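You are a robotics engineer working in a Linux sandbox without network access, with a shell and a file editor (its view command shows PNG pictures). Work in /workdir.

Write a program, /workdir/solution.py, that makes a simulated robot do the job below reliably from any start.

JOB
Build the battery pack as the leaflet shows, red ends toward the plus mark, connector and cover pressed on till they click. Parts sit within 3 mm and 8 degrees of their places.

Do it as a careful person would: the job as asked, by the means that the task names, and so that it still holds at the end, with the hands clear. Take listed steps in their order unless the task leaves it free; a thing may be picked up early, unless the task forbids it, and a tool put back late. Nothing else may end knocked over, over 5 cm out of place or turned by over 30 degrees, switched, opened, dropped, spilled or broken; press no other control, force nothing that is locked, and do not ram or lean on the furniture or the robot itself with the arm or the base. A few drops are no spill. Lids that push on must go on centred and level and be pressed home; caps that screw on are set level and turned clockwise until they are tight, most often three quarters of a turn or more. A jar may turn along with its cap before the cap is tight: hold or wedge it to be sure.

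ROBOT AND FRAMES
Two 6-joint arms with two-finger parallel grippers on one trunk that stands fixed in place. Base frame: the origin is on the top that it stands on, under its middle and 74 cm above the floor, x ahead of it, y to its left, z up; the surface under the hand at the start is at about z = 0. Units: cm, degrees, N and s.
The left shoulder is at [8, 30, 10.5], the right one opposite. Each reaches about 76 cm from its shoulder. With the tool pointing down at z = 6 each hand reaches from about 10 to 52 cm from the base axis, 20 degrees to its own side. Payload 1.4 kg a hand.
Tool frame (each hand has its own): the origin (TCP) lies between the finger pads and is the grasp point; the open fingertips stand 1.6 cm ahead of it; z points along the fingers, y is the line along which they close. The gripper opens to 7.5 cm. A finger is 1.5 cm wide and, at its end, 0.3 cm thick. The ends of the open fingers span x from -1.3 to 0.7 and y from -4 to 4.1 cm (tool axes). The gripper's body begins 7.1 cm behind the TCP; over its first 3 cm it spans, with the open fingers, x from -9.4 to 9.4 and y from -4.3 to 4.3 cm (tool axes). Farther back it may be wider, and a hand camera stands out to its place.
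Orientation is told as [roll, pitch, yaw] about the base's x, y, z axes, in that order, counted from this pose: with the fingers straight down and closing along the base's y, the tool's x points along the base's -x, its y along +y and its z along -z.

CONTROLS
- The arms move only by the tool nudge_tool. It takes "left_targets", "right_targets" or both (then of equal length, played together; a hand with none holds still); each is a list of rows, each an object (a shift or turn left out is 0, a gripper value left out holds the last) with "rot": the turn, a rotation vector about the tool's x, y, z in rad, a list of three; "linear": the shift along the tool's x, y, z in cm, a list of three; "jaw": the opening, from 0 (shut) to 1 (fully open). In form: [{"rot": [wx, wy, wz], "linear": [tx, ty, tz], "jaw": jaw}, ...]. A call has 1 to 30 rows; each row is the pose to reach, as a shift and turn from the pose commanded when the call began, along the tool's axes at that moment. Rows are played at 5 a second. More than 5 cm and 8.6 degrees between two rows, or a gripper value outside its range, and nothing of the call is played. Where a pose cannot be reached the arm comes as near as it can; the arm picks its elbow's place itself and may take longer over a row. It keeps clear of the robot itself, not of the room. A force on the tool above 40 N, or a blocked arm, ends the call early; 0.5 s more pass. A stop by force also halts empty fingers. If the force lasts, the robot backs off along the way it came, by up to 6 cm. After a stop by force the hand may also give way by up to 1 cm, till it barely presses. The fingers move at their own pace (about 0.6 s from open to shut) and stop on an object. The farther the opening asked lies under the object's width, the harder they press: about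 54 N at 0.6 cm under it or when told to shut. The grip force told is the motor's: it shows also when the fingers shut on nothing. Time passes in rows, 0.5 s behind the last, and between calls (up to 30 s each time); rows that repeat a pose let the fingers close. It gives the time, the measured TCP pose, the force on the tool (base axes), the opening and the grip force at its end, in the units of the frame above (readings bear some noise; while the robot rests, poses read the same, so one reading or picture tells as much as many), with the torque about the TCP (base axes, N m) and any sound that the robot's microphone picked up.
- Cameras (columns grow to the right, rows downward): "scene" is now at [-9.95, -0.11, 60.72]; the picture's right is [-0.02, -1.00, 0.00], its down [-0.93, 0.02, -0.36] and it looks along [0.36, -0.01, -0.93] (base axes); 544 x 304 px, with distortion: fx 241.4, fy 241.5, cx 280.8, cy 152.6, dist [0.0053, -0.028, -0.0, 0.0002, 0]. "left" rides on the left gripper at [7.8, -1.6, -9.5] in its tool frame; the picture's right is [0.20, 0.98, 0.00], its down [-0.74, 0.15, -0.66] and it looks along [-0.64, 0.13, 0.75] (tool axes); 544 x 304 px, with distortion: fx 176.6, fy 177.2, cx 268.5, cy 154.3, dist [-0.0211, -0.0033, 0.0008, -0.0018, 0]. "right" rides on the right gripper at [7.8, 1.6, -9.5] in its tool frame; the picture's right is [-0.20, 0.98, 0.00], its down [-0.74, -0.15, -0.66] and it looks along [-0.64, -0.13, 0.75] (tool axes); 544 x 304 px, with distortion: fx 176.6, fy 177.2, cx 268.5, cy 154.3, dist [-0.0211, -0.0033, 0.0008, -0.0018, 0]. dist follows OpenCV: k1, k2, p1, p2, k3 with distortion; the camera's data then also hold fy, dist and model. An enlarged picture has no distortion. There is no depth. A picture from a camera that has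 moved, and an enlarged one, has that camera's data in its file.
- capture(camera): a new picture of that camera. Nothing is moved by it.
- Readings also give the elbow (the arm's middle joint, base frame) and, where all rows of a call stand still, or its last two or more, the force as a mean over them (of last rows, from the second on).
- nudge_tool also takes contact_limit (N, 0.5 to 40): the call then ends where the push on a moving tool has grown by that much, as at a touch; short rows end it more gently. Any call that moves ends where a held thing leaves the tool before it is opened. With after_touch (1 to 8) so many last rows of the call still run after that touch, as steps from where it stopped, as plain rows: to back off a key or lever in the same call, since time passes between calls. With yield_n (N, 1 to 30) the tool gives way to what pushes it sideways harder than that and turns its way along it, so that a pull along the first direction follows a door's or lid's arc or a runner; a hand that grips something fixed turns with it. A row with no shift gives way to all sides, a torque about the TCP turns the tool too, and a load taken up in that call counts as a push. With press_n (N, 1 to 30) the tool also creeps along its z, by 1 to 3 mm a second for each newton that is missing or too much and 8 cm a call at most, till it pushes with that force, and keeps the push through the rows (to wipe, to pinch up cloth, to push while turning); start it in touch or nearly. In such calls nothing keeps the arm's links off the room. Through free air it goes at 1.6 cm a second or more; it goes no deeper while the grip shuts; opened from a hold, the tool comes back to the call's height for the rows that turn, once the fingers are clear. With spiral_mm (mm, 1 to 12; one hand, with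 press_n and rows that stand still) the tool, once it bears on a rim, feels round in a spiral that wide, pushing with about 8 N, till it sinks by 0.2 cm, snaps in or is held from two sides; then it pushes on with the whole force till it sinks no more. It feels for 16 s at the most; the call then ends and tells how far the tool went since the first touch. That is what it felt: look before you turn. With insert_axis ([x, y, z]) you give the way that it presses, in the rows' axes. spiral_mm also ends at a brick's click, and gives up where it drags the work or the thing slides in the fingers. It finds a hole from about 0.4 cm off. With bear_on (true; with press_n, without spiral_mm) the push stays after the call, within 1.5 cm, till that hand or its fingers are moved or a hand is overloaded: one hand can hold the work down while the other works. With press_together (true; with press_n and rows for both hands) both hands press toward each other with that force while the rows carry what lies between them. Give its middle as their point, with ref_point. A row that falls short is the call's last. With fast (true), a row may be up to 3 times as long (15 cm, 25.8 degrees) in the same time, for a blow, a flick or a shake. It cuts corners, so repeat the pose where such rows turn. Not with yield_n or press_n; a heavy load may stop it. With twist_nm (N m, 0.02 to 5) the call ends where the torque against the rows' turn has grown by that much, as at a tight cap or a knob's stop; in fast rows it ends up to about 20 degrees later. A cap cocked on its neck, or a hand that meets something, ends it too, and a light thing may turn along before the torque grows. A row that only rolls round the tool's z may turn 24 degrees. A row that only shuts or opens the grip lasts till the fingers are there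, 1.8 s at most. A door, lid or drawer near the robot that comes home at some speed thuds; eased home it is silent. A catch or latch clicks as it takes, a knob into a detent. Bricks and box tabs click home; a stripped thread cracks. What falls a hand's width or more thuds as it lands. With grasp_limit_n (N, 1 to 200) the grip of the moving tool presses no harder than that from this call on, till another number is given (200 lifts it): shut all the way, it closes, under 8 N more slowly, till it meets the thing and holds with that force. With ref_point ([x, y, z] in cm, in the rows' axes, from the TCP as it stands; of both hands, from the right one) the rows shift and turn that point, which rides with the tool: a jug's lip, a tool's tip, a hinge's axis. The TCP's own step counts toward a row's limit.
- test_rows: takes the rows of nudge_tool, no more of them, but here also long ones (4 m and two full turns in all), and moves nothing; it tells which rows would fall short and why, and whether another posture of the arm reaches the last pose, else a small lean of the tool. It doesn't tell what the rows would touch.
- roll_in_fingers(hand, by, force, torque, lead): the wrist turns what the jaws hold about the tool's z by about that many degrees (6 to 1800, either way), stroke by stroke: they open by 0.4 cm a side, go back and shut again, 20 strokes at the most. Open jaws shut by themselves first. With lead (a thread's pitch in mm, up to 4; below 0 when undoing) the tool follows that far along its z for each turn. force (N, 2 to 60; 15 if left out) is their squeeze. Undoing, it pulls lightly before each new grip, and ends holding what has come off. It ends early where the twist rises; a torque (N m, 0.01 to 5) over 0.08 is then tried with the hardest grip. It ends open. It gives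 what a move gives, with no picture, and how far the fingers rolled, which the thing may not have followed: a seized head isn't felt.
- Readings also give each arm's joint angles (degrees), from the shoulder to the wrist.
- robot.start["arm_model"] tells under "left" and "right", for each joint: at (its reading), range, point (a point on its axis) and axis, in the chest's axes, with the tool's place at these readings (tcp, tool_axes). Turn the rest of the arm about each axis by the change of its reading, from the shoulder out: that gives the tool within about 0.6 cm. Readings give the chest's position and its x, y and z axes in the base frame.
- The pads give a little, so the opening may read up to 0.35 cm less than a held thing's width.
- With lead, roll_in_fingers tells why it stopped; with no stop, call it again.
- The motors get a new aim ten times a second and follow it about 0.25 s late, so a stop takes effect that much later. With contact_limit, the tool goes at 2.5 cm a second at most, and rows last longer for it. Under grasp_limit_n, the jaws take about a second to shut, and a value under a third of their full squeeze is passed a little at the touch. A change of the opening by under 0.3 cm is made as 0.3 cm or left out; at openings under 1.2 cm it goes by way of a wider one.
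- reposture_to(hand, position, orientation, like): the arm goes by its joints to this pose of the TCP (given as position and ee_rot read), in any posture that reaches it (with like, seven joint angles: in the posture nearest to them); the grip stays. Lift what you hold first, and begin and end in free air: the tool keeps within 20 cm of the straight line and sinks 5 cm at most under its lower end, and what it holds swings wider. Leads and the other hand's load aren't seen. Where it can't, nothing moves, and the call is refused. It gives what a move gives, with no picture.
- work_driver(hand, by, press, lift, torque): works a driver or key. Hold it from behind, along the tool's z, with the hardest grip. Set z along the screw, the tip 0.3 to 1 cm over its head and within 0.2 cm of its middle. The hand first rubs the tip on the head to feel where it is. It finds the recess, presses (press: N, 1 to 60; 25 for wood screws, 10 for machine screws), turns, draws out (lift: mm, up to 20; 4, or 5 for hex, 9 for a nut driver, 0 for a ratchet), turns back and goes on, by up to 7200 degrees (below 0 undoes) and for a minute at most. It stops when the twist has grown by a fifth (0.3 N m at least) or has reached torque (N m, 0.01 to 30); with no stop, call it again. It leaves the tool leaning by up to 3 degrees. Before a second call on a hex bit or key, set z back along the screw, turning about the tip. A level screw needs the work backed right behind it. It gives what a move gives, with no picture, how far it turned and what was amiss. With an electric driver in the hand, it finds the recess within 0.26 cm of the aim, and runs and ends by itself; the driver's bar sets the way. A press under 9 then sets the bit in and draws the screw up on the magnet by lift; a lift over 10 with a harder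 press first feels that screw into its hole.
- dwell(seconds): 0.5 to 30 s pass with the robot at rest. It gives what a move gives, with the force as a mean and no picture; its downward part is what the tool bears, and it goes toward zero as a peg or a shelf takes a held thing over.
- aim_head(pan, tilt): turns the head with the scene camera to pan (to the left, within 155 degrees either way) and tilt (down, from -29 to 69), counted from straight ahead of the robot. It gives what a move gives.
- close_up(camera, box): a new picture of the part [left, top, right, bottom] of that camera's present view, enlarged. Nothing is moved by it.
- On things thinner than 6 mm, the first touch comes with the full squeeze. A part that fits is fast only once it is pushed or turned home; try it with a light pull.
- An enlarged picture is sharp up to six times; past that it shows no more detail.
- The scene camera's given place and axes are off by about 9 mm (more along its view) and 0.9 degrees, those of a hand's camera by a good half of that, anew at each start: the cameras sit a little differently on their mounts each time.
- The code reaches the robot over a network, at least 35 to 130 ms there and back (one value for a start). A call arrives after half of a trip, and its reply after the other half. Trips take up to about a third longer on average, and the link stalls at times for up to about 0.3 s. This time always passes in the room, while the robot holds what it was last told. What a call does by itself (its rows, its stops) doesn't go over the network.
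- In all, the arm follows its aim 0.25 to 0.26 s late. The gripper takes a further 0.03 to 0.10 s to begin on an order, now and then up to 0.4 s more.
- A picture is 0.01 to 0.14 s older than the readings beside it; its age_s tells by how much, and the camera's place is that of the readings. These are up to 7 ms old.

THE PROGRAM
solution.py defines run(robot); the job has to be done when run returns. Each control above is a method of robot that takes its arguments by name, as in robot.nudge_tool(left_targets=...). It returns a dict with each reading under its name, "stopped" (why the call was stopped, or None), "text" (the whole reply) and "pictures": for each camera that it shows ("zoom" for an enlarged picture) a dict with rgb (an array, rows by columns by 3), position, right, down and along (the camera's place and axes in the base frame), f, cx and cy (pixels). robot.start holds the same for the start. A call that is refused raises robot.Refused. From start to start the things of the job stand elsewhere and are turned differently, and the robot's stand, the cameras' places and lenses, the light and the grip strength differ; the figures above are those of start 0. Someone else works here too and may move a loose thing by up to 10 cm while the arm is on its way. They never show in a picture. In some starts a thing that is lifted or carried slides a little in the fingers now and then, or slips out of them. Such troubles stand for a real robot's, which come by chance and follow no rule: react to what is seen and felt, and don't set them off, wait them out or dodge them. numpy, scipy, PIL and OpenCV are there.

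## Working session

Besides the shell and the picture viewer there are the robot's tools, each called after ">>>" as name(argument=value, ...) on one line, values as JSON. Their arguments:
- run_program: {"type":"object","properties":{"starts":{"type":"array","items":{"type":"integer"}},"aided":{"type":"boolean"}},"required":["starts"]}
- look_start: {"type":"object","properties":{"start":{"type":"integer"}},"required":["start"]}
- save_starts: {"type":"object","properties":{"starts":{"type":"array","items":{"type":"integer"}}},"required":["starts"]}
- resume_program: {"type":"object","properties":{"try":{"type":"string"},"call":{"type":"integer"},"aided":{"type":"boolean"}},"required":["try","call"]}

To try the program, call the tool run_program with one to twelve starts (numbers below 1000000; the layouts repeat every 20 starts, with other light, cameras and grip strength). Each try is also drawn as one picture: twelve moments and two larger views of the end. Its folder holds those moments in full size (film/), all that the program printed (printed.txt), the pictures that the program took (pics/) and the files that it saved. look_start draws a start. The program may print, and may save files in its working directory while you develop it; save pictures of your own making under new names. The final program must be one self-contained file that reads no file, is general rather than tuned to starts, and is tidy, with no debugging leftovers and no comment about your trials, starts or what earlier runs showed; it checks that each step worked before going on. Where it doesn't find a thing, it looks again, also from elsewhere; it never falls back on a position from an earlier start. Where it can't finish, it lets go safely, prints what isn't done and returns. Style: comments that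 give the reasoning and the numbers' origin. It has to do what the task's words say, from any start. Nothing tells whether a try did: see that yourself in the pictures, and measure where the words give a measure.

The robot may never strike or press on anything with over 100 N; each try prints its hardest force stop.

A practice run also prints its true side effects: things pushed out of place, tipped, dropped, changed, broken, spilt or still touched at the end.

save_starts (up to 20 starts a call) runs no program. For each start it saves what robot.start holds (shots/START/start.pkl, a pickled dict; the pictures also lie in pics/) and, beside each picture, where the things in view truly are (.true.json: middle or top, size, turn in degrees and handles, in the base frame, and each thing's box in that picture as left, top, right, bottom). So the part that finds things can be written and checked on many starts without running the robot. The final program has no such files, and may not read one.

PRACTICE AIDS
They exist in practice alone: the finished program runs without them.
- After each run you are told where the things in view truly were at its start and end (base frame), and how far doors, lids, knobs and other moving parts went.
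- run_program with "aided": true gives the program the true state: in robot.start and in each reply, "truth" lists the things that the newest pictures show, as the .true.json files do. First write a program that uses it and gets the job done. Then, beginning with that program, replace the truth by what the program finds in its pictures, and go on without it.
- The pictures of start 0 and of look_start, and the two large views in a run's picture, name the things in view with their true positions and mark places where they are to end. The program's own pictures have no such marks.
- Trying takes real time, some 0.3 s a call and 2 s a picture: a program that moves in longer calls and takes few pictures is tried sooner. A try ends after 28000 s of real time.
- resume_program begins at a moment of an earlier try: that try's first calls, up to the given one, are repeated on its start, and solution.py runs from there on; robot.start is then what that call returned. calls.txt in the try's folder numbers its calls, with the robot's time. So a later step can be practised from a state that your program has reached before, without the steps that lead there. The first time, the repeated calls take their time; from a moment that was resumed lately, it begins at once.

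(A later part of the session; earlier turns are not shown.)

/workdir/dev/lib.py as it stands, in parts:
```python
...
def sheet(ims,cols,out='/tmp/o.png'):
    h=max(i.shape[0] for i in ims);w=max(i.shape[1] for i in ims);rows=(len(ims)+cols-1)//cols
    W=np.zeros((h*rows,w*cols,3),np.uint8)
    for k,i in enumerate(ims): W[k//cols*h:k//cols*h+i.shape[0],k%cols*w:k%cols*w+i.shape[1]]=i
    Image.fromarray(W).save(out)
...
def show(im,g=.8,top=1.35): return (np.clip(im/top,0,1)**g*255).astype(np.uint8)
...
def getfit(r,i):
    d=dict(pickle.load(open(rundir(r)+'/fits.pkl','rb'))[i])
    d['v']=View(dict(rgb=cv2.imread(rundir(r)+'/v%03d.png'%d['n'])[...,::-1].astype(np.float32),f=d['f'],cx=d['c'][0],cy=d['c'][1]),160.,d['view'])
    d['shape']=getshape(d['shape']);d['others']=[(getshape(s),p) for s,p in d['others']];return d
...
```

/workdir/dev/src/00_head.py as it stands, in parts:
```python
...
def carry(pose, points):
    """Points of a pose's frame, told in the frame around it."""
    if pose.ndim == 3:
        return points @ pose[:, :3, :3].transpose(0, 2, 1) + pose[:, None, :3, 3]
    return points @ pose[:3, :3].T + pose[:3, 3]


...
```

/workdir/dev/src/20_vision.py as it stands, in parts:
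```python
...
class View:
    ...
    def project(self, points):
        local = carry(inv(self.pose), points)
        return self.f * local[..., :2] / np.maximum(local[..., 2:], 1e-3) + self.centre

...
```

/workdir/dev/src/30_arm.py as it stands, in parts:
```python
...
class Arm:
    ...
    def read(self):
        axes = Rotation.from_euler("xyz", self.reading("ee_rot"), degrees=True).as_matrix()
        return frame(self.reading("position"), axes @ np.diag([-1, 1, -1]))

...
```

```bash
cd /workdir; cat dev/src/30_arm.py
```

```text
# -------------------------------------------------------------------------------- arms

JOINTS = [0, 1, 3, 4, 5, 6]         # the third of the seven readings belongs to no joint
FULL_GAP = 7.5
# Joints 2 to 5 with the hand pointing down, 12 cm up and 24 or 15 cm from the arm's base.
DRAWN_IN = np.array([[2.6, 103, 74.3, 90], [-17.2, 120.3, 76.9, 90]])
PARKED = np.r_[-65, DRAWN_IN[0], 0]         # swung outward, clear of the head's view


def skew(vectors):
    return np.cross(np.eye(3), vectors[..., None, :])


class Linkage:
    """An arm's joints as the robot reads them. Works on whole stacks of poses."""

    def __init__(self, start, side):
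        model, chest = start["arm_model"][side], start["chest position"]
        self.at, self.range, self.points, axes = (
            np.array(model[key])[JOINTS] for key in ("at", "range", "point", "axis"))
        self.points, self.axes = self.points + chest, unit(axes)
        self.tool = frame(np.add(model["tcp"], chest),
                          Rotation.from_matrix(np.transpose(model["tool_axes"])).as_matrix())

    def forward(self, joints):
        """The tool's poses, and their shift and turn for a degree of each joint."""
        change = np.radians(joints - self.at)[..., None, None]
        cross = skew(self.axes)
        links = np.tile(np.eye(4), joints.shape + (1, 1))
        links[..., :3, :3] += np.sin(change) * cross + (1 - np.cos(change)) * (cross @ cross)
        links[..., :3, 3] = self.points - (links[..., :3, :3] @ self.points[..., None])[..., 0]
        for i in range(1, 6):
            links[:, i] = links[:, i - 1] @ links[:, i]
        poses = links[:, 5] @ self.tool
        axes = (links[..., :3, :3] @ self.axes[..., None])[..., 0]
        points = (links[..., :3, :3] @ self.points[..., None])[..., 0] + links[..., :3, 3]
        shifts = np.radians(np.cross(axes, poses[:, None, :3, 3] - points))
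        return poses, np.concatenate([shifts, axes], 2).transpose(0, 2, 1)

    def inverse(self, goals):
        """Joint angles for the goals, and the degrees left to the nearest joint's end
        (below 0 where a goal is out of reach)."""
        offset = goals[:, :2, 3] - self.points[0, :2]
        bearing = np.degrees(np.arctan2(offset[:, 1], offset[:, 0]))
        yaw = np.degrees(np.arctan2(-goals[:, 0, 1], goals[:, 1, 1]))
        joints = np.tile([0., 25, 85, 60, 90, 0], (len(goals), 1))
        sense = np.sign(self.axes[0, 2])        # the left arm is the right one's mirror image
        joints[:, 0], joints[:, 5] = sense * bearing, sense * ((bearing - yaw + 180) % 360 - 180)
        weight = np.array([1, 1, 1, .3, .3, .3])        # a degree counts as 3 mm
        for _ in range(25):
            poses, jacobian = self.forward(joints)
            miss, jacobian = between(poses, goals) * weight, jacobian * weight[:, None]
            back = jacobian.transpose(0, 2, 1)
            step = np.linalg.solve(back @ jacobian + 1e-4 * np.eye(6), back @ miss[..., None])
            step = step[..., 0] / np.maximum(1, np.abs(step).max(1) / 15)
            joints = np.clip(joints + step, *self.range.T)
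            if np.abs(step).max() < 1e-3:
                break
        room = np.minimum(joints - self.range[:, 0], self.range[:, 1] - joints).min(1)
        return joints, np.where(norm(miss, axis=1) < .02, room, -1)


class Arm:
    """One arm: where its hand truly is, and how to bring it somewhere."""

    # What the readings may be off by: the base's place, each joint's zero, the hand's seat
    # on the wrist, and the sag of the three lifting joints for 30 cm of reach.
    DOUBT = np.r_[1.5, 1.5, .2, 1.5, 1, 1.5, 3, 2.5, 2.5, .4, .4, .3, .7, .7, 1, .5, .5, .5]
    PLAY = np.array([.07, .07, .07, .15, .15, .15])         # left over by the gears' play

    def __init__(self, rig, side):
        self.rig, self.side = rig, side
        self.linkage = Linkage(rig.readings, side)
        self.commanded = self.read
        self.mount = inv(self.read) @ camera_pose(rig.readings["pictures"][side])
        self.calibrated = False
        self.stiffness, self.evidence = np.diag(1 / self.DOUBT ** 2), np.zeros(len(self.DOUBT))
        self.last_joints, self.last_rest = self.joints, np.zeros(6)
        self.lag = np.zeros(6)
        self.load = self.grip = None        # the held part, and its pose in the tool frame
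        self.reply = None

    # -- readings

    def reading(self, name):
        return self.rig.readings[f"{self.side}_{name}"]

    @property
    def read(self):
        axes = Rotation.from_euler("xyz", self.reading("ee_rot"), degrees=True).as_matrix()
        return frame(self.reading("position"), axes @ np.diag([-1, 1, -1]))

    @property
    def joints(self):
        return np.array(self.reading("joint angles"))[JOINTS]

    @property
    def gap(self):
        return self.reading("finger_gap")

    # -- from readings to the truth and back

    def error_terms(self, joints):
        poses, jacobian = self.linkage.forward(joints)
        seat = np.zeros_like(jacobian)
        seat[:, :3, :3] = seat[:, 3:, 3:] = poses[:, :3, :3]
        reach = norm(poses[:, :2, 3] - self.linkage.points[0, :2], axis=1)[:, None, None]
        base = np.broadcast_to(np.eye(6, 3), (len(joints), 6, 3))
        return np.concatenate([base, jacobian, seat, jacobian[..., 1:4] * (reach / 30 - 1)], 2)

    def error(self, joints):
        """Shift and turn from the read to the true hand. What the fitted terms left
        unexplained at the last look still holds nearby."""
        near = np.exp(-.5 * np.sum(((joints - self.last_joints) / 15) ** 2, 1))
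        fitted = np.linalg.solve(self.stiffness, self.evidence)
        return self.error_terms(joints) @ fitted + near[:, None] * self.last_rest

    def learn(self, true_hand):
        """Takes in where a look at the jig has shown the hand to be."""
        joints = self.joints[None]
        terms, seen = self.error_terms(joints)[0], between(self.read, inv(self.rig.base) @ true_hand)
        # A second look from the same posture tells nothing new about the terms.
        if not self.evidence.any() or norm(joints - self.last_joints) > 6:
            self.stiffness += terms.T @ (terms / self.PLAY[:, None] ** 2)
            self.evidence += terms.T @ (seen / self.PLAY ** 2)
        self.last_joints = joints[0]
        self.last_rest = seen - terms @ np.linalg.solve(self.stiffness, self.evidence)

    @property
    def hand(self):
        return self.rig.base @ moved(self.read, self.error(self.joints[None])[0])

    @property
    def fingers(self):
        return fingers_shape(round(max(self.gap, 0), 2)), self.hand

    @property
    def limbs(self):
        """The arm's rough bulk, for what it hides from the head's camera."""
        wrist = carry(self.read, np.array([[-4.4, 0, -24], [-2, 0, -2]]))
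        ends = [self.linkage.points[1], np.array(self.reading("elbow")), *wrist]
        return Shape([rod(a, b, 7) for a, b in zip(ends, ends[1:])]), self.rig.base

    def look(self, points=None, zoom=1.):
        return self.rig.look(self.side, self.hand @ self.mount, points, zoom)

    def hands_at(self, joints):
        return self.rig.base @ moved(self.linkage.forward(joints)[0], self.error(joints))

    def solve(self, hands):
        """Readings, joint angles and room to the joints' ends with the hand at these poses."""
        readings = goals = inv(self.rig.base) @ hands
        joints, room = self.linkage.inverse(goals)
        for _ in range(2):
            readings = moved(goals, -self.error(joints))
            joints, room = self.linkage.inverse(readings)
        return readings, joints, room

    # -- moving

    def rows(self, poses, longest=(4.5, 8)):
        """Poses on straight lines from the commanded pose through the given ones."""
        rows = [self.commanded]
        for pose in poses:
            start, step = rows[-1], between(rows[-1], pose)
            count = int(np.ceil(max(norm(step[:3]) / longest[0], norm(step[3:]) / longest[1], 1)))
            rows += [moved(start, step * (i + 1) / count) for i in range(count)]
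        return rows[1:]

    def targets(self, rows, gap=None):
        jaw = {} if gap is None else {"jaw": float(np.clip(gap / FULL_GAP, 0, 1))}
        steps = between(np.eye(4), inv(self.commanded) @ np.array(rows))
        return {f"{self.side}_targets": [
            {"linear": step[:3].tolist(), "rot": np.radians(step[3:]).tolist(), **jaw}
            for step in steps]}

    def play(self, poses, gap=None, longest=(4.5, 8), **options):
        """Commands read poses; true if nothing stopped the arm short of the last one."""
        rows = self.rows(poses, longest)
        while rows:
            batch, rows = rows[:30], rows[30:]
            self.reply = self.rig.call("nudge_tool", **self.targets(batch, gap), **options)
            short = re.search(r"as far as the arm can:([^(]*)", self.reply["text"])
            if self.reply["stopped"] or short and str(len(batch)) in re.findall(r"\d+", short[1]):
                self.commanded = self.read
                return False
            self.commanded = batch[-1]
        return True

    def set_gap(self, gap, **options):
        self.play([self.commanded] * 2, gap, **options)

    def shift(self, by, gap=None, **options):
        """A straight move from the commanded pose."""
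        return self.play([shifted(self.commanded, np.asarray(by) @ self.rig.base[:3, :3])],
                         gap, **options)

    def settle(self, hand, height=1.2, tolerance=.05, tries=3):
        """Brings the hand to a pose exactly, coming down on it.

        A joint sticks up to 0.4 degrees short of its aim and its gears have play. Run up
        to from the same side, it always stops short by the same lag, which is allowed for.
        """
        (goal,), joints, _ = self.solve(hand[None])
        run_up = self.linkage.forward(joints)[1][0] @ np.array([.8, -.7, -.6, 1.2, 1.2, 1.2])
        for _ in range(tries):
            aim = moved(goal, self.lag)
            above = shifted(aim, height * Z)
            risen = shifted(self.commanded, max(above[2, 3] - self.commanded[2, 3], 0) * Z)
            aside = moved(above, run_up)
            if not self.play([risen, aside, aside, above, above, shifted(aim, height / 2 * Z), aim]):
                return False
            miss = between(self.read, goal)
            self.lag = np.clip(self.lag + .85 * miss, -1, 1)
            if norm(miss[:2]) < tolerance and abs(miss[2]) < 2 * tolerance and norm(miss[3:]) < .5:
                break
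        return True


class Rig:
    """The robot: its calls, its newest readings and its cameras."""

    def __init__(self, robot):
        self.robot, self.readings = robot, dict(robot.start)
        self.cameras = robot.start["pictures"]
        self.tints = {name: table_colour(picture) for name, picture in self.cameras.items()}
        self.base = HERE
        self.arms = [Arm(self, side) for side in ("left", "right")]

    def call(self, name, **arguments):
        reply = getattr(self.robot, name)(**arguments)
        self.readings.update(reply)
        return reply

    def look(self, camera, pose=None, points=None, zoom=1.):
        """A view from the camera at this pose, enlarged round the points (or all over)."""
        def close_up(corner, extent):
            box = [*map(float, corner), *map(float, corner + extent)]
            return self.call("close_up", camera=camera, box=box)["pictures"]["zoom"]
        wide = self.cameras[camera]
        size = np.array(wide["rgb"].shape[1::-1], float)
        picture = whole = close_up(np.zeros(2), size)
        pose = self.base @ camera_pose(whole) if pose is None else pose
        if zoom > 1:
            low, high, extent = np.zeros(2), size, size / zoom
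            if points is not None:
                local = carry(inv(pose), points)
                flat = np.clip(local[:, :2] / np.maximum(local[:, 2:], .1), -1.8, 1.8)
                flat *= 1 + wide["dist"][0] * np.sum(flat ** 2, 1, keepdims=True)
                pixels = np.clip(wide["f"] * flat + (wide["cx"], wide["cy"]), 0, size)
                low, high = pixels.min(0), pixels.max(0)
            # As few tiles as cover it, overlapping by a twentieth.
            count = np.ceil(np.maximum((high - low) / extent - .05, .01) / .95).astype(int)
            places = [(a + b) / 2 + (np.arange(n) - (n - 1) / 2) * .95 * e - e / 2
                      for a, b, n, e in zip(low, high, count, extent)]
            picture = stitched([close_up(np.clip(corner, 0, size - extent), extent)
                                for corner in itertools.product(*places)], whole)
        pixels = whole["rgb"][::3, ::3].reshape(-1, 3) / self.tints[camera]
        bare = pixels[(norm(chroma(pixels), axis=1) < .06) & (pixels[:, 1] > .6), 1]
        level = np.percentile(bare, 65) if len(bare) > 200 else 1.
        return View(picture, self.tints[camera] * level, pose)
```

```bash
cd /workdir; cat dev/src/40_job.py; cat dev/hooks.py; cat mk.sh; cat dev/lib.py; cat dev/ov.py
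```

```text
# ------------------------------------------------------------------------------- parts

SAFE = 4.3          # what travels stays this high; the open pack reaches to 2.8
ON_EDGE, LYING = HERE, turn(90 * X)
HALF_TURN = turn(180 * Z)


class Trouble(Exception):
    """A step didn't come out as it should."""


class Kind:
    """A sort of part: how to know it, hold it and set it in.

    depth: how far the fingertips reach down its sides. slides: places for them along it,
    toward the camera, the best first. entry: the height that its foot has to clear.
    """

    def __init__(self, name, shape, key, depth, slides, entry, keyed=False):
        self.name, self.shape, self.key, self.entry = name, shape, key, entry
        self.rests = [ON_EDGE] if keyed else [ON_EDGE, LYING]
        self.turns = [HERE] if keyed else [HERE, HALF_TURN]
        self.width = shape.size[1]
        self.opening = min(self.width + 1.3, FULL_GAP - .3)
        grasps, costs = [], []
        for end, (rank, slide), lean in itertools.product(
                (HERE, HALF_TURN), enumerate(slides), (0, 8, -8, 16, -16, 25, -25, 34, -34)):
            # Leaning about the closing line gains reach; the tip's lower corner keeps its depth.
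            height = shape.high[2] - depth + np.ptp(TIP_X) / 2 * abs(np.sin(np.radians(lean)))
            grasps.append(end @ frame((slide, 0, height), np.diag([1, -1, -1]))
                          @ turn(lean * Y) @ frame((-np.mean(TIP_X), 0, -TIP)))
            costs.append(.5 * rank + (lean / 14) ** 2)
        self.grasps, self.costs = np.array(grasps), np.array(costs)

    def raised(self, poses, height=SAFE):
        """The poses with the part's foot at a height."""
        foot = carry(poses, self.shape.box)[..., 2].min(-1)
        return shifted(poses, np.maximum(height - foot, 0)[..., None] * Z)


class Part:
    def __init__(self, kind, pose):
        self.kind, self.pose = kind, pose


BOARD = Kind("board", board_shape(), GREEN, .72, (0, 2.4, -2.4, 4.5, -4.5), RIM)
PLATES = {name: Kind(f"{name} plate", plate_shape(colour), colour, .72, (0, .6, -.6), RIM)
          for name, colour in (("blue", BLUE), ("white", WHITE), ("red", RED))}
CELL = Kind("cell", cell_shape(), TEAL, 1.22, (0, .8, -.8), FLOOR + 1.8, keyed=True)
CONNECTOR = Kind("connector", connector_shape(), YELLOW, .7, (0, .5, -.5), SOCKET_RIM)
COVER = Kind("cover", cover_shape(), RED, .85, (4.5, 3, 6, 0, -3), FLOOR + 1.8, keyed=True)

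# The leaflet's steps, each with its parts and their seats. The plus mark is at -y.
TO_PLUS = turn(-90 * Z)
STEPS = [
    [Part(BOARD, frame((BOARD_X, 0, FLOOR + .9)) @ TO_PLUS)],
    [Part(PLATES[name], frame((-.365, PLATE_PITCH * place, FLOOR + .9)))
     for name, place in (("blue", 1.5), ("white", .5), ("white", -.5), ("red", -1.5))],
    [Part(CELL, frame((RIB_X + CHANNEL_PITCH * x, PLATE_PITCH * y, FLOOR + .9)) @ TO_PLUS)
     for x in (.5, -.5) for y in (1, 0, -1)],
    [Part(CONNECTOR, frame((0, SOCKET_Y, FLOOR + .8)))],
    [Part(COVER, frame((0, 0, RIM + .6)) @ TO_PLUS)],
]


def things(parts):
    return [(part.kind.shape, part.pose) for part in parts]


def around(shape, pose, margin):
    return carry(pose, shape.box + margin * np.sign(shape.box))


# --------------------------------------------------------------------------------- job

class Job:
    def __init__(self, robot):
        self.rig = Rig(robot)
        self.open = [seat for step in STEPS for seat in step]
        self.loose, self.built = [], []
        self.pads, self.leaflets = [], []
        self.busy = None

    def others(self, *but):
        """Everything on the table that is known."""
        return [(JIG, HERE), *self.pads, *things(p for p in self.loose + self.built if p not in but)]

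    @property
    def tall(self):
        return [*self.leaflets, (ROBOT, self.rig.base)]

    # -- looking

    def survey(self):
        """Finds the jig and the loose parts with the head's camera."""
        rig = self.rig
        rig.call("aim_head", pan=0, tilt=60)
        view = rig.look("scene", zoom=2.85)
        search, told = Search(view, [TABLE_TOP]), inv(rig.base) @ view.pose
        search.hide([arm.limbs for arm in rig.arms])
        found = search.find(JIG, JIG_BLUE, [HERE], lambda p: norm(p - rig.base[:3, 3], axis=1) < 75)
        if not found or found[0][1] < .65:
            raise Trouble("the jig isn't to be seen")
        fit = Fit(JIG, found[0][0], [view], [], (.7, .7, 1, .03, .03, 1.5), reaches=(14, 6, 2.5))
        view.pose = inv(fit.pose) @ view.pose
        if not self.pads:
            # The camera's own place is the less sure one: the jig stands on the table.
            jig = told @ inv(view.pose)
            sight = jig[:3, 3] - told[:3, 3]
            rig.base = inv(shifted(jig, -sight * jig[2, 3] / sight[2]))
            self.pads, self.leaflets = list(search.pads()), list(search.leaflets())
        search.supports = [TABLE_TOP, *self.pads]
        search.hide([(JIG, HERE), *self.tall])
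        self.loose = []
        # Large parts first: their red and white is then not taken for a plate's.
        for kind in (COVER, CELL, BOARD, CONNECTOR, *PLATES.values()):
            count = sum(seat.kind is kind for seat in self.open)
            found = search.find(kind.shape, kind.key, kind.rests[:1], self.near_work) if count else []
            parts = [Part(kind, pose) for pose, share in found[:count] if share > .42]
            search.hide([(Shape([centred(kind.shape.size + .4, WHITE)]), p.pose) for p in parts])
            self.loose += parts

    def near_work(self, points):
        return (norm(points, axis=1) < 46) & (carry(inv(self.rig.base), points)[:, 0] > -8)

    def calibrate(self, arm):
        """Finds where the hand's camera sits, from the fingers in its picture."""
        for gap, spread, reaches in ((7., (.4, .4, .3, .5, .5, .5), (40, 16, 6, 3)),
                                     (1.5, (.1, .1, .05, .1, .1, .1), (8, 3))):
            arm.set_gap(gap)
            shape, hand = arm.fingers
            view = arm.look(carry(hand, np.array(list(itertools.product(
                (-3, 1.5), (-gap / 2 - 2, gap / 2 + 2), (-3, 2.5))))), 2.3)
            fit = Fit(shape, hand, [view], self.others(), spread, frame(hand[:3, 3]), reaches)
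            if fit.quality < .5:
                raise Trouble("the fingers aren't to be made out")
            arm.mount = inv(fit.pose) @ view.pose

    def sight_jig(self, arm, view):
        """Learns from a view of the jig where the hand truly is."""
        for spread, reaches in (((.3, .3, .3, 1, 1, 1), (16, 6, 3)), ((.05,) * 3 + (.3,) * 3, (2.5,))):
            hand = view.pose @ inv(arm.mount)
            held = [(arm.load.kind.shape, hand @ arm.grip)] if arm.load else []
            fit = Fit(JIG, HERE, [view], [(arm.fingers[0], hand), *held, *self.others()[1:]],
                      spread, frame(hand[:3, 3]), reaches)
            view.pose = inv(fit.pose) @ view.pose
        if fit.quality < .45:
            raise Trouble("the jig isn't to be made out")
        arm.learn(view.pose @ inv(arm.mount))

    def meet_jig(self, arm):
        """An arm's first looks at the jig, from three postures, teach it its errors."""
        stands = [frame((x, y, z)) @ turn((0, 0, yaw)) @ turn((0, lean, 0)) @ turn(180 * Y)
                  for x, y, z, lean in itertools.product((-4, 0), (-9, 0, 9), (10,), (0, -15, -30))
                  for yaw in range(-90, 91, 30)]
        stands = np.array(stands)
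        _, joints, room = arm.solve(stands)
        # The jig should fill the view: its middle 25 degrees off the fingers' line or less.
        aims = stands @ arm.mount
        cost = np.array([angle(aim[:3, 2], -aim[:3, 3]) for aim in aims]) / 10 + 100 * (room < 6)
        for _ in range(3):
            best = cost.argmin()
            self.travel(arm, stands[best])
            if not arm.calibrated:
                self.calibrate(arm)
                view = arm.look()
                found = Search(view, [TABLE_TOP]).find(JIG, JIG_BLUE, [HERE],
                                                       lambda p: norm(p, axis=1) < 20)
                if not found:
                    raise Trouble("the hand's camera doesn't see the jig")
                view.pose = inv(found[0][0]) @ view.pose
                view = arm.rig.look(arm.side, view.pose, around(JIG, HERE, 1), 2.)
                view.pose = inv(Fit(JIG, HERE, [view], [], (.4, .4, .6, 3, 3, 2),
                                    reaches=(24, 10, 4)).pose) @ view.pose
            else:
                view = arm.look(around(JIG, HERE, 1), 2.)
            self.sight_jig(arm, view)
            arm.calibrated = True
            cost += 6 * np.exp(-(norm(joints - joints[best], axis=1) / 50) ** 2)

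    def sight_part(self, arm, part, rough):
        """Finds a loose part's pose anew with the hand's camera."""
        kind, before = part.kind, part.pose
        view = arm.look(around(kind.shape, before, 1.2 if rough else .4), 2.3 if kind.shape.size[0] > 10 else 3)
        others = [arm.fingers, *self.others(part)]
        guess = before
        if rough:
            search = Search(view, [TABLE_TOP, *self.pads])
            search.hide([arm.fingers])
            found = search.find(kind.shape, kind.key, kind.rests[:1],
                                lambda p: kind.shape.clearance(before, p) < 2)
            if not found:
                raise Trouble(f"the {kind.name} isn't where it was")
            guess = max((found[0][0] @ t for t in kind.turns), key=lambda p: p[:3, 0] @ before[:3, 0])
        spread = np.array([.15, .15, .15, .01 if kind is CELL else 2, 2, 2]) * (1.5 if rough else .7)
        fit = Fit(kind.shape, guess, [view], others, spread, guess, (14, 5, 2.5) if rough else (9, 4, 2.5))
        if fit.quality < .45:
            raise Trouble(f"the {kind.name} isn't to be made out")
        part.pose = fit.pose

    def sight_load(self, arm, view):
        """Finds how the held part sits; it can slide and turn only along the pads."""
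        kind, pose = arm.load.kind, arm.hand @ arm.grip
        pivot = frame(arm.hand[:3, 3] + arm.hand[:3, 2], pose[:3, :3])
        fit = Fit(kind.shape, pose, [view], [arm.fingers, *self.others()],
                  (.2, .04, .04, .01 if kind is CELL else .5, 1.5, .5), pivot, (10, 4, 2.5))
        if fit.quality < .4:
            raise Trouble(f"the {kind.name} isn't to be made out in the fingers")
        arm.grip = inv(arm.hand) @ fit.pose

    # -- planning

    def efforts(self, arm, kind, poses, obstacles):
        """What each grasp costs at each pose; without end where it can't be had."""
        hands = (poses[:, None] @ kind.grasps).reshape(-1, 4, 4)
        above = (kind.raised(poses)[:, None] @ kind.grasps).reshape(-1, 4, 4)
        room = arm.solve(np.vstack([hands, above]))[2].reshape(2, -1).min(0)
        cost = np.where(room > (3 if arm.calibrated else 5), np.maximum(10 - room, 0) / 4, np.inf)
        able = np.isfinite(cost)
        fingers, body = (carry(hands[able], points) for points in hand_points(kind.opening))
        for points, keep, group in ((fingers, .4, obstacles + self.tall),
                                    (body, 1.5, obstacles + self.tall + [TABLE_TOP])):
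            clear = np.min([shape.clearance(pose, points, 1.5).min(1) for shape, pose in group], 0)
            cost[able] += np.where(clear > keep - 1, 12 * np.maximum(keep - clear, 0), np.inf)
        return cost.reshape(len(poses), -1)

    def plan(self, seats):
        """The part, its seat, the arm and the grasp to go on with. Parts of a kind are
        shared out among their seats so that as many as can go straight in."""
        kind = seats[0].kind
        seats = [seat for seat in seats if seat.kind is kind]
        parts = [part for part in self.loose if part.kind is kind]
        if not parts:
            raise Trouble(f"no {kind.name} is to be seen")
        goals = np.array([seat.pose @ t for seat in seats for t in kind.turns])
        cost = []           # by arm, part, seat and its turn, grasp
        for arm in self.rig.arms:
            taking = np.vstack([self.efforts(arm, kind, p.pose[None], self.others(p)) for p in parts])
            setting = self.efforts(arm, kind, goals, [])
            cost.append(taking[:, None] + setting + kind.costs + .3 * (arm is not self.busy))
        cost = np.reshape(cost, (2, len(parts), len(seats), len(kind.turns), -1))
        least = np.minimum(cost.min((0, 3, 4)), 40)
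        p, s = min(zip(*linear_sum_assignment(least)), key=lambda pair: least[pair])
        if least[p, s] == 40:
            raise Trouble(f"no grasp brings the {kind.name} to its seat")
        a, t, g = np.unravel_index(cost[:, p, s].argmin(), cost[:, p, s].shape)
        return self.rig.arms[a], parts[p], kind.grasps[g], seats[s], seats[s].pose @ kind.turns[t]

    # -- moving

    def swing(self, arm, end, gap=None):
        """Takes the arm to joint angles: straight, or drawn in to pass what stands tall."""
        start = arm.joints
        points = np.vstack(hand_points(arm.gap))
        if arm.load:
            points = np.vstack([points, carry(arm.grip, arm.load.kind.shape.box)])
        routes = []
        for share, via in ((0, 0), (.5, 0), (1, 0), (1, 1)):
            stops = np.array([start, start, end, end])
            stops[1:3, 1:5] += share * (DRAWN_IN[via] - stops[1:3, 1:5])
            joints = np.vstack([np.linspace(a, b, int(norm(b - a) / 5) + 2)[1:]
                                for a, b in zip(stops, stops[1:]) if norm(b - a) > 0] + [end])
            swept = carry(arm.hands_at(joints), points)
            lowest = swept[..., 2].min(1)
            lift = np.maximum(min(SAFE, lowest[-1]) - lowest, 0)
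            clear = min(shape.clearance(pose, swept + lift[:, None, None] * Z).min()
                        for shape, pose in self.tall)
            routes.append((min(clear, 2.5) - .1 * share, shifted(arm.linkage.forward(joints)[0], lift[:, None] * Z)))
        poses = max(routes, key=lambda route: route[0])[1]
        if not arm.play(list(poses), gap):
            raise Trouble("the arm was stopped on its way")

    def travel(self, arm, hand, gap=None):
        if self.busy not in (None, arm):
            self.park()
        self.busy = arm
        _, (end,), (room,) = arm.solve(hand[None])
        if room < 0:
            raise Trouble("a pose is out of reach")
        self.swing(arm, end, gap)

    def park(self):
        for arm in self.rig.arms:
            if norm(arm.joints - PARKED) > 10:
                self.swing(arm, PARKED)
        self.busy = None

    def rise(self, arm):
        """Lifts the hand and its load to the height for travelling."""
        points = hand_points(arm.gap)[0]
        if arm.load:
            points = carry(arm.grip, arm.load.kind.shape.box)
        arm.shift(max(SAFE + .2 - carry(arm.hand, points)[:, 2].min(), 0) * Z, longest=(1.2, 8))

    def pick(self, arm, part, grasp):
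        kind = part.kind
        self.travel(arm, kind.raised(part.pose) @ grasp, kind.opening)
        self.sight_part(arm, part, rough=True)
        over = kind.shape.high[2] - carry(grasp, TIP * Z)[2] + .5
        if not arm.settle(shifted(part.pose @ grasp, over * Z), tolerance=.1, tries=2):
            raise Trouble(f"the hand can't get over the {kind.name}")
        arm.shift(-over * Z, longest=(.5, 8), contact_limit=8)
        self.sight_part(arm, part, rough=False)
        grip = inv(arm.hand) @ part.pose
        arm.set_gap(0)
        if not -.4 < arm.gap - kind.width < .25 or arm.gap < .05:
            arm.set_gap(kind.opening)
            raise Trouble(f"the fingers didn't close on the {kind.name}")
        # The pads square the part up and centre it.
        square = Rotation.align_vectors([Y * np.sign(grip[1, 1])], [grip[:3, 1]])[0].as_matrix()
        arm.load, arm.grip = part, frame(grip[:3, 3] * (1, 0, 1), square @ grip[:3, :3])
        self.loose.remove(part)
        self.rise(arm)

    def line_up(self, arm, pose):
        """Brings the held part just over its seat, till the camera finds it within 0.5 mm."""
        kind = arm.load.kind
        goal = kind.raised(pose, kind.entry + .35)
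        self.travel(arm, kind.raised(pose) @ inv(arm.grip))
        for attempt in range(6):
            view = arm.look(np.vstack([around(JIG, HERE, 0), carry(arm.hand @ arm.grip, kind.shape.box)]), 2.3)
            self.sight_jig(arm, view)
            self.sight_load(arm, view)
            miss = carry(arm.hand @ arm.grip, kind.shape.box) - carry(goal, kind.shape.box)
            foot = miss[kind.shape.box[:, 2] < 0]
            if attempt and np.abs(foot[:, :2]).max() < .04 + .01 * attempt and np.abs(foot[:, 2]).max() < .25:
                return
            if not arm.settle(goal @ inv(arm.grip)):
                raise Trouble(f"the {kind.name} can't be brought over its seat")

    def place(self, arm, seat, pose):
        part, kind = arm.load, arm.load.kind
        self.line_up(arm, pose)
        left = (arm.hand @ arm.grip)[2, 3] - pose[2, 3]
        arm.shift(-(left + (-.35 if kind is CELL else .3)) * Z, longest=(.4, 8), contact_limit=6)
        left = (arm.hand @ arm.grip)[2, 3] - pose[2, 3]
        note("left", round(left, 2), arm.reply["stopped"])
        arm.set_gap(kind.width + (.3 if kind is CELL else .6))
        arm.load, part.pose = None, pose
        self.built.append(part)
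        self.open.remove(seat)
        self.rise(arm)
        view = arm.look(around(JIG, HERE, 0), 2.3)
        self.sight_jig(arm, view)
        fit = Fit(kind.shape, pose, [view], [arm.fingers, *self.others(part)], (.1, .1, .1, .01 if kind is CELL else 2, 2, 1), pose)
        note("seated", kind.name, between(pose, fit.pose).round(2))

    def build(self):
        self.park()
        self.survey()
        for step in STEPS:
            while seats := [seat for seat in step if seat in self.open]:
                arm, part, grasp, seat, pose = self.plan(seats)
                if not arm.calibrated:
                    self.meet_jig(arm)
                    continue
                self.pick(arm, part, grasp)
                self.place(arm, seat, pose)
        self.park()


def run(robot):
    Job(robot).build()


# ======== dev hooks
import pickle, sys, time, traceback
np.set_printoptions(precision=2, suppress=True, linewidth=200)
_LOG=open('notes.txt','w'); _FITS=[]; _N=[0]; _T0=time.time(); _JOB=[]
def note(*a): print('[%d]'%_N[0],*a,file=_LOG,flush=True)
def _name(shape):
    for k in (BOARD,CELL,CONNECTOR,COVER,*PLATES.values()):
        if k.shape is shape: return k.name
    return 'jig' if shape is JIG else 'fingers'
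def _tag(shape): return _name(shape) if _name(shape)!='fingers' else shape.solids
_call=Rig.call
def _c(self,name,**k):
    r=_call(self,name,**k); _N[0]+=1
    if name not in('close_up','test_rows'):
        odd=[l for l in r['text'].split('\n') if not re.match(r'(clock|left_|right_|chest|head pan|(left|right) joints allow)',l)]
        if odd: note('   !',name,' | '.join(odd)[:300])
    return r
Rig.call=_c
_init=Fit.__init__; _VIEWS={}
def _i(self,shape,guess,views,others,spread,*a,**k):
    _init(self,shape,guess,views,others,spread,*a,**k)
    v=views[0]
    if not hasattr(v,'n'):
        v.n=_N[0]; cv2.imwrite('v%03d.png'%v.n,np.clip(v.image[...,::-1]*160,0,255).astype(np.uint8))
    _FITS.append(dict(n=v.n,f=v.f,c=v.centre,view=v.pose.copy(),shape=_tag(shape),guess=guess,pose=self.pose,spread=spread,a=a,k=k,q=self.quality,
        others=[(_tag(s),p) for s,p in others],by=sys._getframe(1).f_code.co_name))
    note('   fit%d %s %s q%.2f n%d'%(len(_FITS)-1,_FITS[-1]['by'],_name(shape),self.quality,self.count),self.step,'+-',self.error[:3])
Fit.__init__=_i
def _wrap(cls,name,after=None):
    f=getattr(cls,name)
    def g(self,*a,**k):
        if not after: note(name,*[getattr(x,'side',None) or x.kind.name for x in a if isinstance(x,(Arm,Part))],'t=%d'%(time.time()-_T0))
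        r=f(self,*a,**k)
        if after: after(self,r,*a)
        return r
    setattr(cls,name,g)
for _n in('meet_jig','pick','place','park'): _wrap(Job,_n)
_wrap(Job,'survey',lambda s,r,*a:note('survey base',s.rig.base[:3,3],len(s.pads),len(s.leaflets),[(p.kind.name,*p.pose[:2,3].round(1).tolist()) for p in s.loose]))
_wrap(Job,'plan',lambda s,r,*a:note('plan',r[0].side,r[1].kind.name,r[1].pose[:3,3],'grasp',r[2][:3,3],r[2][:3,2],'seat',r[4][:3,3]))
_wrap(Arm,'settle',lambda s,r,h,*a:note('   settle',r,between(s.hand,h),'lag',s.lag))
_wrap(Arm,'set_gap',lambda s,r,g,*a:note('   gap',round(g,2),'->',s.gap,s.reading('grasp_force')))
_run=run
def run(robot):
    try: _run(robot)
    except Exception as e:
        note(traceback.format_exc()); print(traceback.format_exc()[-600:])
    finally:
        note('end t=%d'%(time.time()-_T0)); pickle.dump([{**d,'shape':d['shape'] if isinstance(d['shape'],str) else [(s.corners,s.colour,s.radius) for s in d['shape']],'others':[(s if isinstance(s,str) else [(x.corners,x.colour,x.radius) for x in s],p) for s,p in d['others']]} for d in _FITS],open('fits.pkl','wb'))
#!/bin/bash
cd /workdir; if [ "$1" = final ]; then cat dev/src/*.py > solution.py; else cat dev/src/*.py dev/hooks.py $1 > solution.py; fi; python3 -m py_compile solution.py
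import glob,os,sys,pickle,time,json
for _f in sorted(glob.glob('/workdir/dev/src/*.py')): exec(compile(open(_f).read(),_f,'exec'))
from PIL import Image
np.set_printoptions(precision=3,suppress=True,linewidth=170)
def load(run): return pickle.load(open(glob.glob(f'/workdir/runs/{run}*/log.pkl')[0],'rb'))
def bytag(log,tag,name='close_up'): return [list(e[2]['pictures'].values())[0] for e in log if e[0]==name and e[1]['tag']==tag]
def draw(view,items,others=(),s=2,g=.65,sp=2.5):
    im=np.clip(view.image/max(1.,np.percentile(view.image,99.5)),0,1)**g
    im=cv2.resize((im*255).astype(np.uint8),None,fx=s,fy=s,interpolation=cv2.INTER_CUBIC)
    cols=[(255,255,0),(255,0,255),(0,255,0),(255,0,0)]
    for i,(sh,po) in enumerate(items):
        pts=outline(sh,po,view,[o for o in list(others)+list(items) if o[1] is not po],sp)[0]
        for u in np.round((view.project(pts)+.5)*s-.5).astype(int):
            if 0<=u[0]<im.shape[1] and 0<=u[1]<im.shape[0]: im[u[1],u[0]]=cols[i%4]
    return im
def sheet(ims,cols,out='/tmp/o.png'):
    h=max(i.shape[0] for i in ims);w=max(i.shape[1] for i in ims);rows=(len(ims)+cols-1)//cols
    W=np.zeros((h*rows,w*cols,3),np.uint8)
    for k,i in enumerate(ims): W[k//cols*h:k//cols*h+i.shape[0],k%cols*w:k%cols*w+i.shape[1]]=i
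    Image.fromarray(W).save(out)
def tool(r,h='right'): return frame(r[h+'_position'],Rotation.from_euler('xyz',r[h+'_ee_rot'],degrees=True).as_matrix()@np.diag([-1,1,-1]))
def state_before(log,pic):
    "last readings before a picture"
    last={}
    for e in log:
        last={**last,**e[2]}
        if any(p is pic for p in e[2].get('pictures',{}).values()): return last
def face(view,pose,o,a,b,ra,rb,s=60,grid=1.):
    A,B=np.meshgrid(np.arange(ra[0],ra[1],1/s),np.arange(rb[1],rb[0],-1/s))
    uv=view.project(carry(pose,np.array(o)+A[...,None]*a+B[...,None]*b))
    im=(np.clip(view.sample(uv,.3)/1.3,0,1)**.7*255).astype(np.uint8).copy()
    for g in np.arange(np.ceil(ra[0]/grid)*grid,ra[1],grid):
        u=int(round((g-ra[0])*s));im[::5,min(u,im.shape[1]-1)]=(255,0,255);cv2.putText(im,'%g'%round(g,2),(u+2,12),0,.4,(255,0,0),1)
    for g in np.arange(np.ceil(rb[0]/grid)*grid,rb[1],grid):
        u=int(round((rb[1]-g)*s));im[min(u,im.shape[0]-1),::5]=(255,0,255);cv2.putText(im,'%g'%round(g,2),(2,u-2),0,.4,(255,0,0),1)
    return im
CASE={0:(28.6,0),1:(38.6,0),2:(38.6,5),3:(38.6,0),4:(38.6,0),5:(38.6,5),6:(38.6,5),7:(38.6,-10),8:(38.6,-10),9:(38.6,0),10:(33.6,-5),11:(33.6,0),12:(33.6,0),13:(38.6,5),14:(33.6,-5),15:(38.6,0),16:(38.6,0),17:(38.6,0),18:(38.6,10),19:(33.6,-5)}
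def survey(i):
    log=pickle.load(open('/workdir/runs/%s_start%d/log.pkl'%('011' if i<10 else '012',i),'rb'))
    whole=bytag(log,'full')[0];v=View(stitched(bytag(log,'tile'),whole),table_colour(whole),camera_pose(whole))
    return v,log
def show(im,g=.8,top=1.35): return (np.clip(im/top,0,1)**g*255).astype(np.uint8)
_S={}
def sv(i):
    if not _S: _S.update(pickle.load(open('/workdir/dev/surveys.pkl','rb')))
    im,f,c,P,tr=_S[i];return View(dict(rgb=im.astype(np.float32),f=f,cx=c[0],cy=c[1]),1.,P),list({(t['name'],round(t['centre'][1])):t for t in tr}.values())
def note(*a): print(*a)
def rundir(r): return sorted(glob.glob('/workdir/runs/%s*'%r))[-1]
def getshape(s):
    if isinstance(s,str): return JIG if s=='jig' else [k for k in (BOARD,CELL,CONNECTOR,COVER,*PLATES.values()) if k.name==s][0].shape
    return Shape([Solid(c,col,radius=r,plain=True) for c,col,r in s])
def getfit(r,i):
    d=dict(pickle.load(open(rundir(r)+'/fits.pkl','rb'))[i])
    d['v']=View(dict(rgb=cv2.imread(rundir(r)+'/v%03d.png'%d['n'])[...,::-1].astype(np.float32),f=d['f'],cx=d['c'][0],cy=d['c'][1]),160.,d['view'])
    d['shape']=getshape(d['shape']);d['others']=[(getshape(s),p) for s,p in d['others']];return d
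def overlay(r,i,size=(640,400),pad=25,whole=False):
    d=getfit(r,i);v=d['v'];u=v.project(carry(d['pose'],d['shape'].box))
    lo=np.clip(u.min(0)-pad,0,v.size-40);hi=np.clip(u.max(0)+pad,lo+40,v.size)
    if whole: lo,hi=np.zeros(2),v.size
    s=float(min(np.array(size)/(hi-lo)));s=min(s,4)
    im=draw(v,[(d['shape'],d['pose'])],d['others'],s=s,sp=4/s)[int(lo[1]*s):int(hi[1]*s),int(lo[0]*s):int(hi[0]*s)].copy()
    cv2.putText(im,'%d q%.2f'%(i,d['q']),(2,12),0,.45,(255,0,0),1);return im
exec(open('/workdir/dev/lib.py').read())
a=sys.argv[2:];n=len(a);cols=1 if n==1 else 2 if n<=4 else 3
sheet([overlay(sys.argv[1],int(x.rstrip('w')),(1260//cols,min(700,800//((n+cols-1)//cols))),whole=x.endswith('w')) for x in a],cols)
```

```bash
cd /workdir; python3 dev/ov.py 013 10 11 8w 2w
```

```text
(no output)
```

View /tmp/o.png

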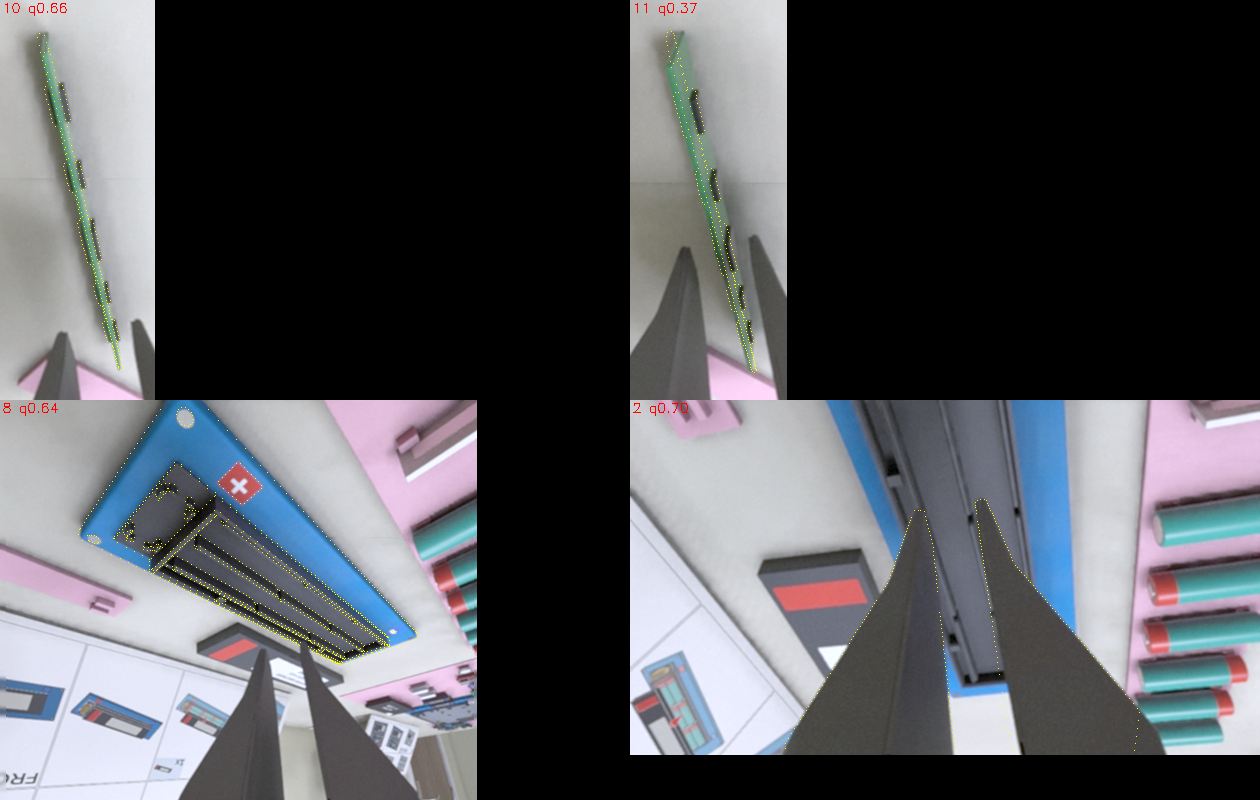

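```bash
cd /workdir; cat > /tmp/a.py <<'E'
exec(open('/workdir/dev/lib.py').read())
ims=[]
for i in (10,11):
    d=getfit('013',i);v=d['v'];u=v.project(carry(d['pose'],d['shape'].box))
    lo=np.clip(u.min(0)-30,0,v.size-40).astype(int);hi=np.clip(u.max(0)+30,lo+40,v.size).astype(int)
    im=show(v.image[lo[1]:hi[1],lo[0]:hi[0]],.7)
    im=np.rot90(im)
    s=1250/im.shape[1];ims.append(cv2.resize(im,None,fx=s,fy=s,interpolation=cv2.INTER_CUBIC))
    print(v.size,d['pose'],d['guess'],v.eye)
sheet(ims,1)
E
python3 /tmp/a.py; ls runs/013_start11; cat dev/sba.py
```

```text
[554 506] [[ -0.62    0.778  -0.098   2.806]
 [ -0.784  -0.613   0.095 -25.35 ]
 [  0.014   0.135   0.991   0.532]
 [  0.      0.      0.      1.   ]] [[ -0.621   0.784   0.      2.954]
 [ -0.784  -0.621   0.    -25.091]
 [  0.      0.      1.      0.9  ]
 [  0.      0.      0.      1.   ]] [ -4.054 -31.64   14.667]
[553 579] [[ -0.619   0.762  -0.191   2.742]
 [ -0.785  -0.6     0.153 -25.307]
 [  0.002   0.245   0.97    0.534]
 [  0.      0.      0.      1.   ]] [[ -0.62    0.778  -0.098   2.806]
 [ -0.784  -0.613   0.095 -25.35 ]
 [  0.014   0.135   0.991   0.532]
 [  0.      0.      0.      1.   ]] [ -5.007 -30.964  10.06 ]
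calls.txt
film
film.png
fits.pkl
notes.txt
pics
printed.txt
solution.py
v013.png
v017.png
v020.png
v024.png
v028.png
v032.png
v036.png
v042.png
"""generic shape bundle adjustment"""
from lib import *
from scipy.spatial import cKDTree
def sba(build,par,sig,obs,poses,psig,reaches,verbose=True,spacing=4):
    """build(par,key)->Shape; obs: list of (view,key,poseid,pre,others): shape pose = pre@displaced(poses[id][0],poses[id][1])@poses[id][2]"""
    names=[k for k in par if sig.get(k,0)>0];par0=dict(par);par=dict(par)
    ids=list(poses);step={i:np.zeros(6) for i in ids}
    def P(o,st): 
        piv,base=poses[o[2]];return o[3]@displaced(st,piv)@base
    for reach in reaches:
        cache={}
        def shp(key,n=None):
            if (key,n) not in cache:
                q=dict(par)
                if n: q[n]+=.004
                cache[key,n]=build(q,key)
            return cache[key,n]
        N=len(names)+6*len(ids);A=[];b=[];w=[];stat=[]
        for o in obs:
            v=o[0];po=P(o,step[o[2]])
            pts,nrm,bef,beh=outline(shp(o[1]),po,v,o[4],spacing)
            if len(pts)<4: stat.append((0,0,0));continue
            px=v.project(pts);pl,sc=edge_candidates(v,px,nrm,bef,beh,reach)
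            k=np.argmax(sc*np.exp(-.5*(pl/reach)**2),1);pl=pl[np.arange(len(k)),k];sc=sc[np.arange(len(k)),k]
            J=np.zeros((len(px),N))
            for a,n in enumerate(names):
                p2,n2=outline(shp(o[1],n),po,v,o[4],spacing)[:2];u2=v.project(p2)
                d,j=cKDTree(np.c_[u2,30*n2]).query(np.c_[px,30*nrm])
                J[:,a]=np.where(d<spacing*.9,np.sum((u2[j]-px)*n2[j],1)/.004,0)
            loc=carry(inv(po),pts)
            for a in range(6):
                J[:,len(names)+6*ids.index(o[2])+a]=np.sum((v.project(carry(P(o,step[o[2]]+1e-3*np.eye(6)[a]),loc))-px)*nrm,1)*1e3
            ok=sc>.15;A.append(J[ok]);b.append(pl[ok]);w.append(sc[ok]);stat.append((len(px),ok.mean().round(2),np.median(np.abs(pl[ok])).round(2) if ok.any() else 0))
        A=np.vstack(A);b=np.concatenate(b);w=np.concatenate(w)
        pr=np.r_[[1/sig[n]**2 for n in names],np.concatenate([1/np.array(psig[i],float)**2 for i in ids])]
        cur=np.r_[[par[n]-par0[n] for n in names],np.concatenate([step[i] for i in ids])]
        d=np.zeros(N)
        for c in np.geomspace(reach,max(.4,reach/6),8):
            ww=w/(1+((b-A@d)/c)**2)**2/max(c,.5)**2*.3
            H=A.T@(A*ww[:,None])+np.diag(pr);d=np.linalg.solve(H,A.T@(ww*b)-pr*cur)
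        for a,n in enumerate(names): par[n]+=d[a]
        for a,i in enumerate(ids): step[i]=step[i]+d[len(names)+6*a:][:6]
        if verbose: print(reach,len(b),'med',np.median(np.abs(b-A@d)).round(3),flush=True)
    err=np.sqrt(np.diag(inv(H)))
    if verbose:
        print(' '.join('%s=%.3f(%.3f)'%(n,par[n],err[a]) for a,n in enumerate(names)))
        for i in ids: print(i,step[i])
        print([tuple(map(float,s)) for s in stat])
    return par,[P(o,step[o[2]]) for o in obs],step
```

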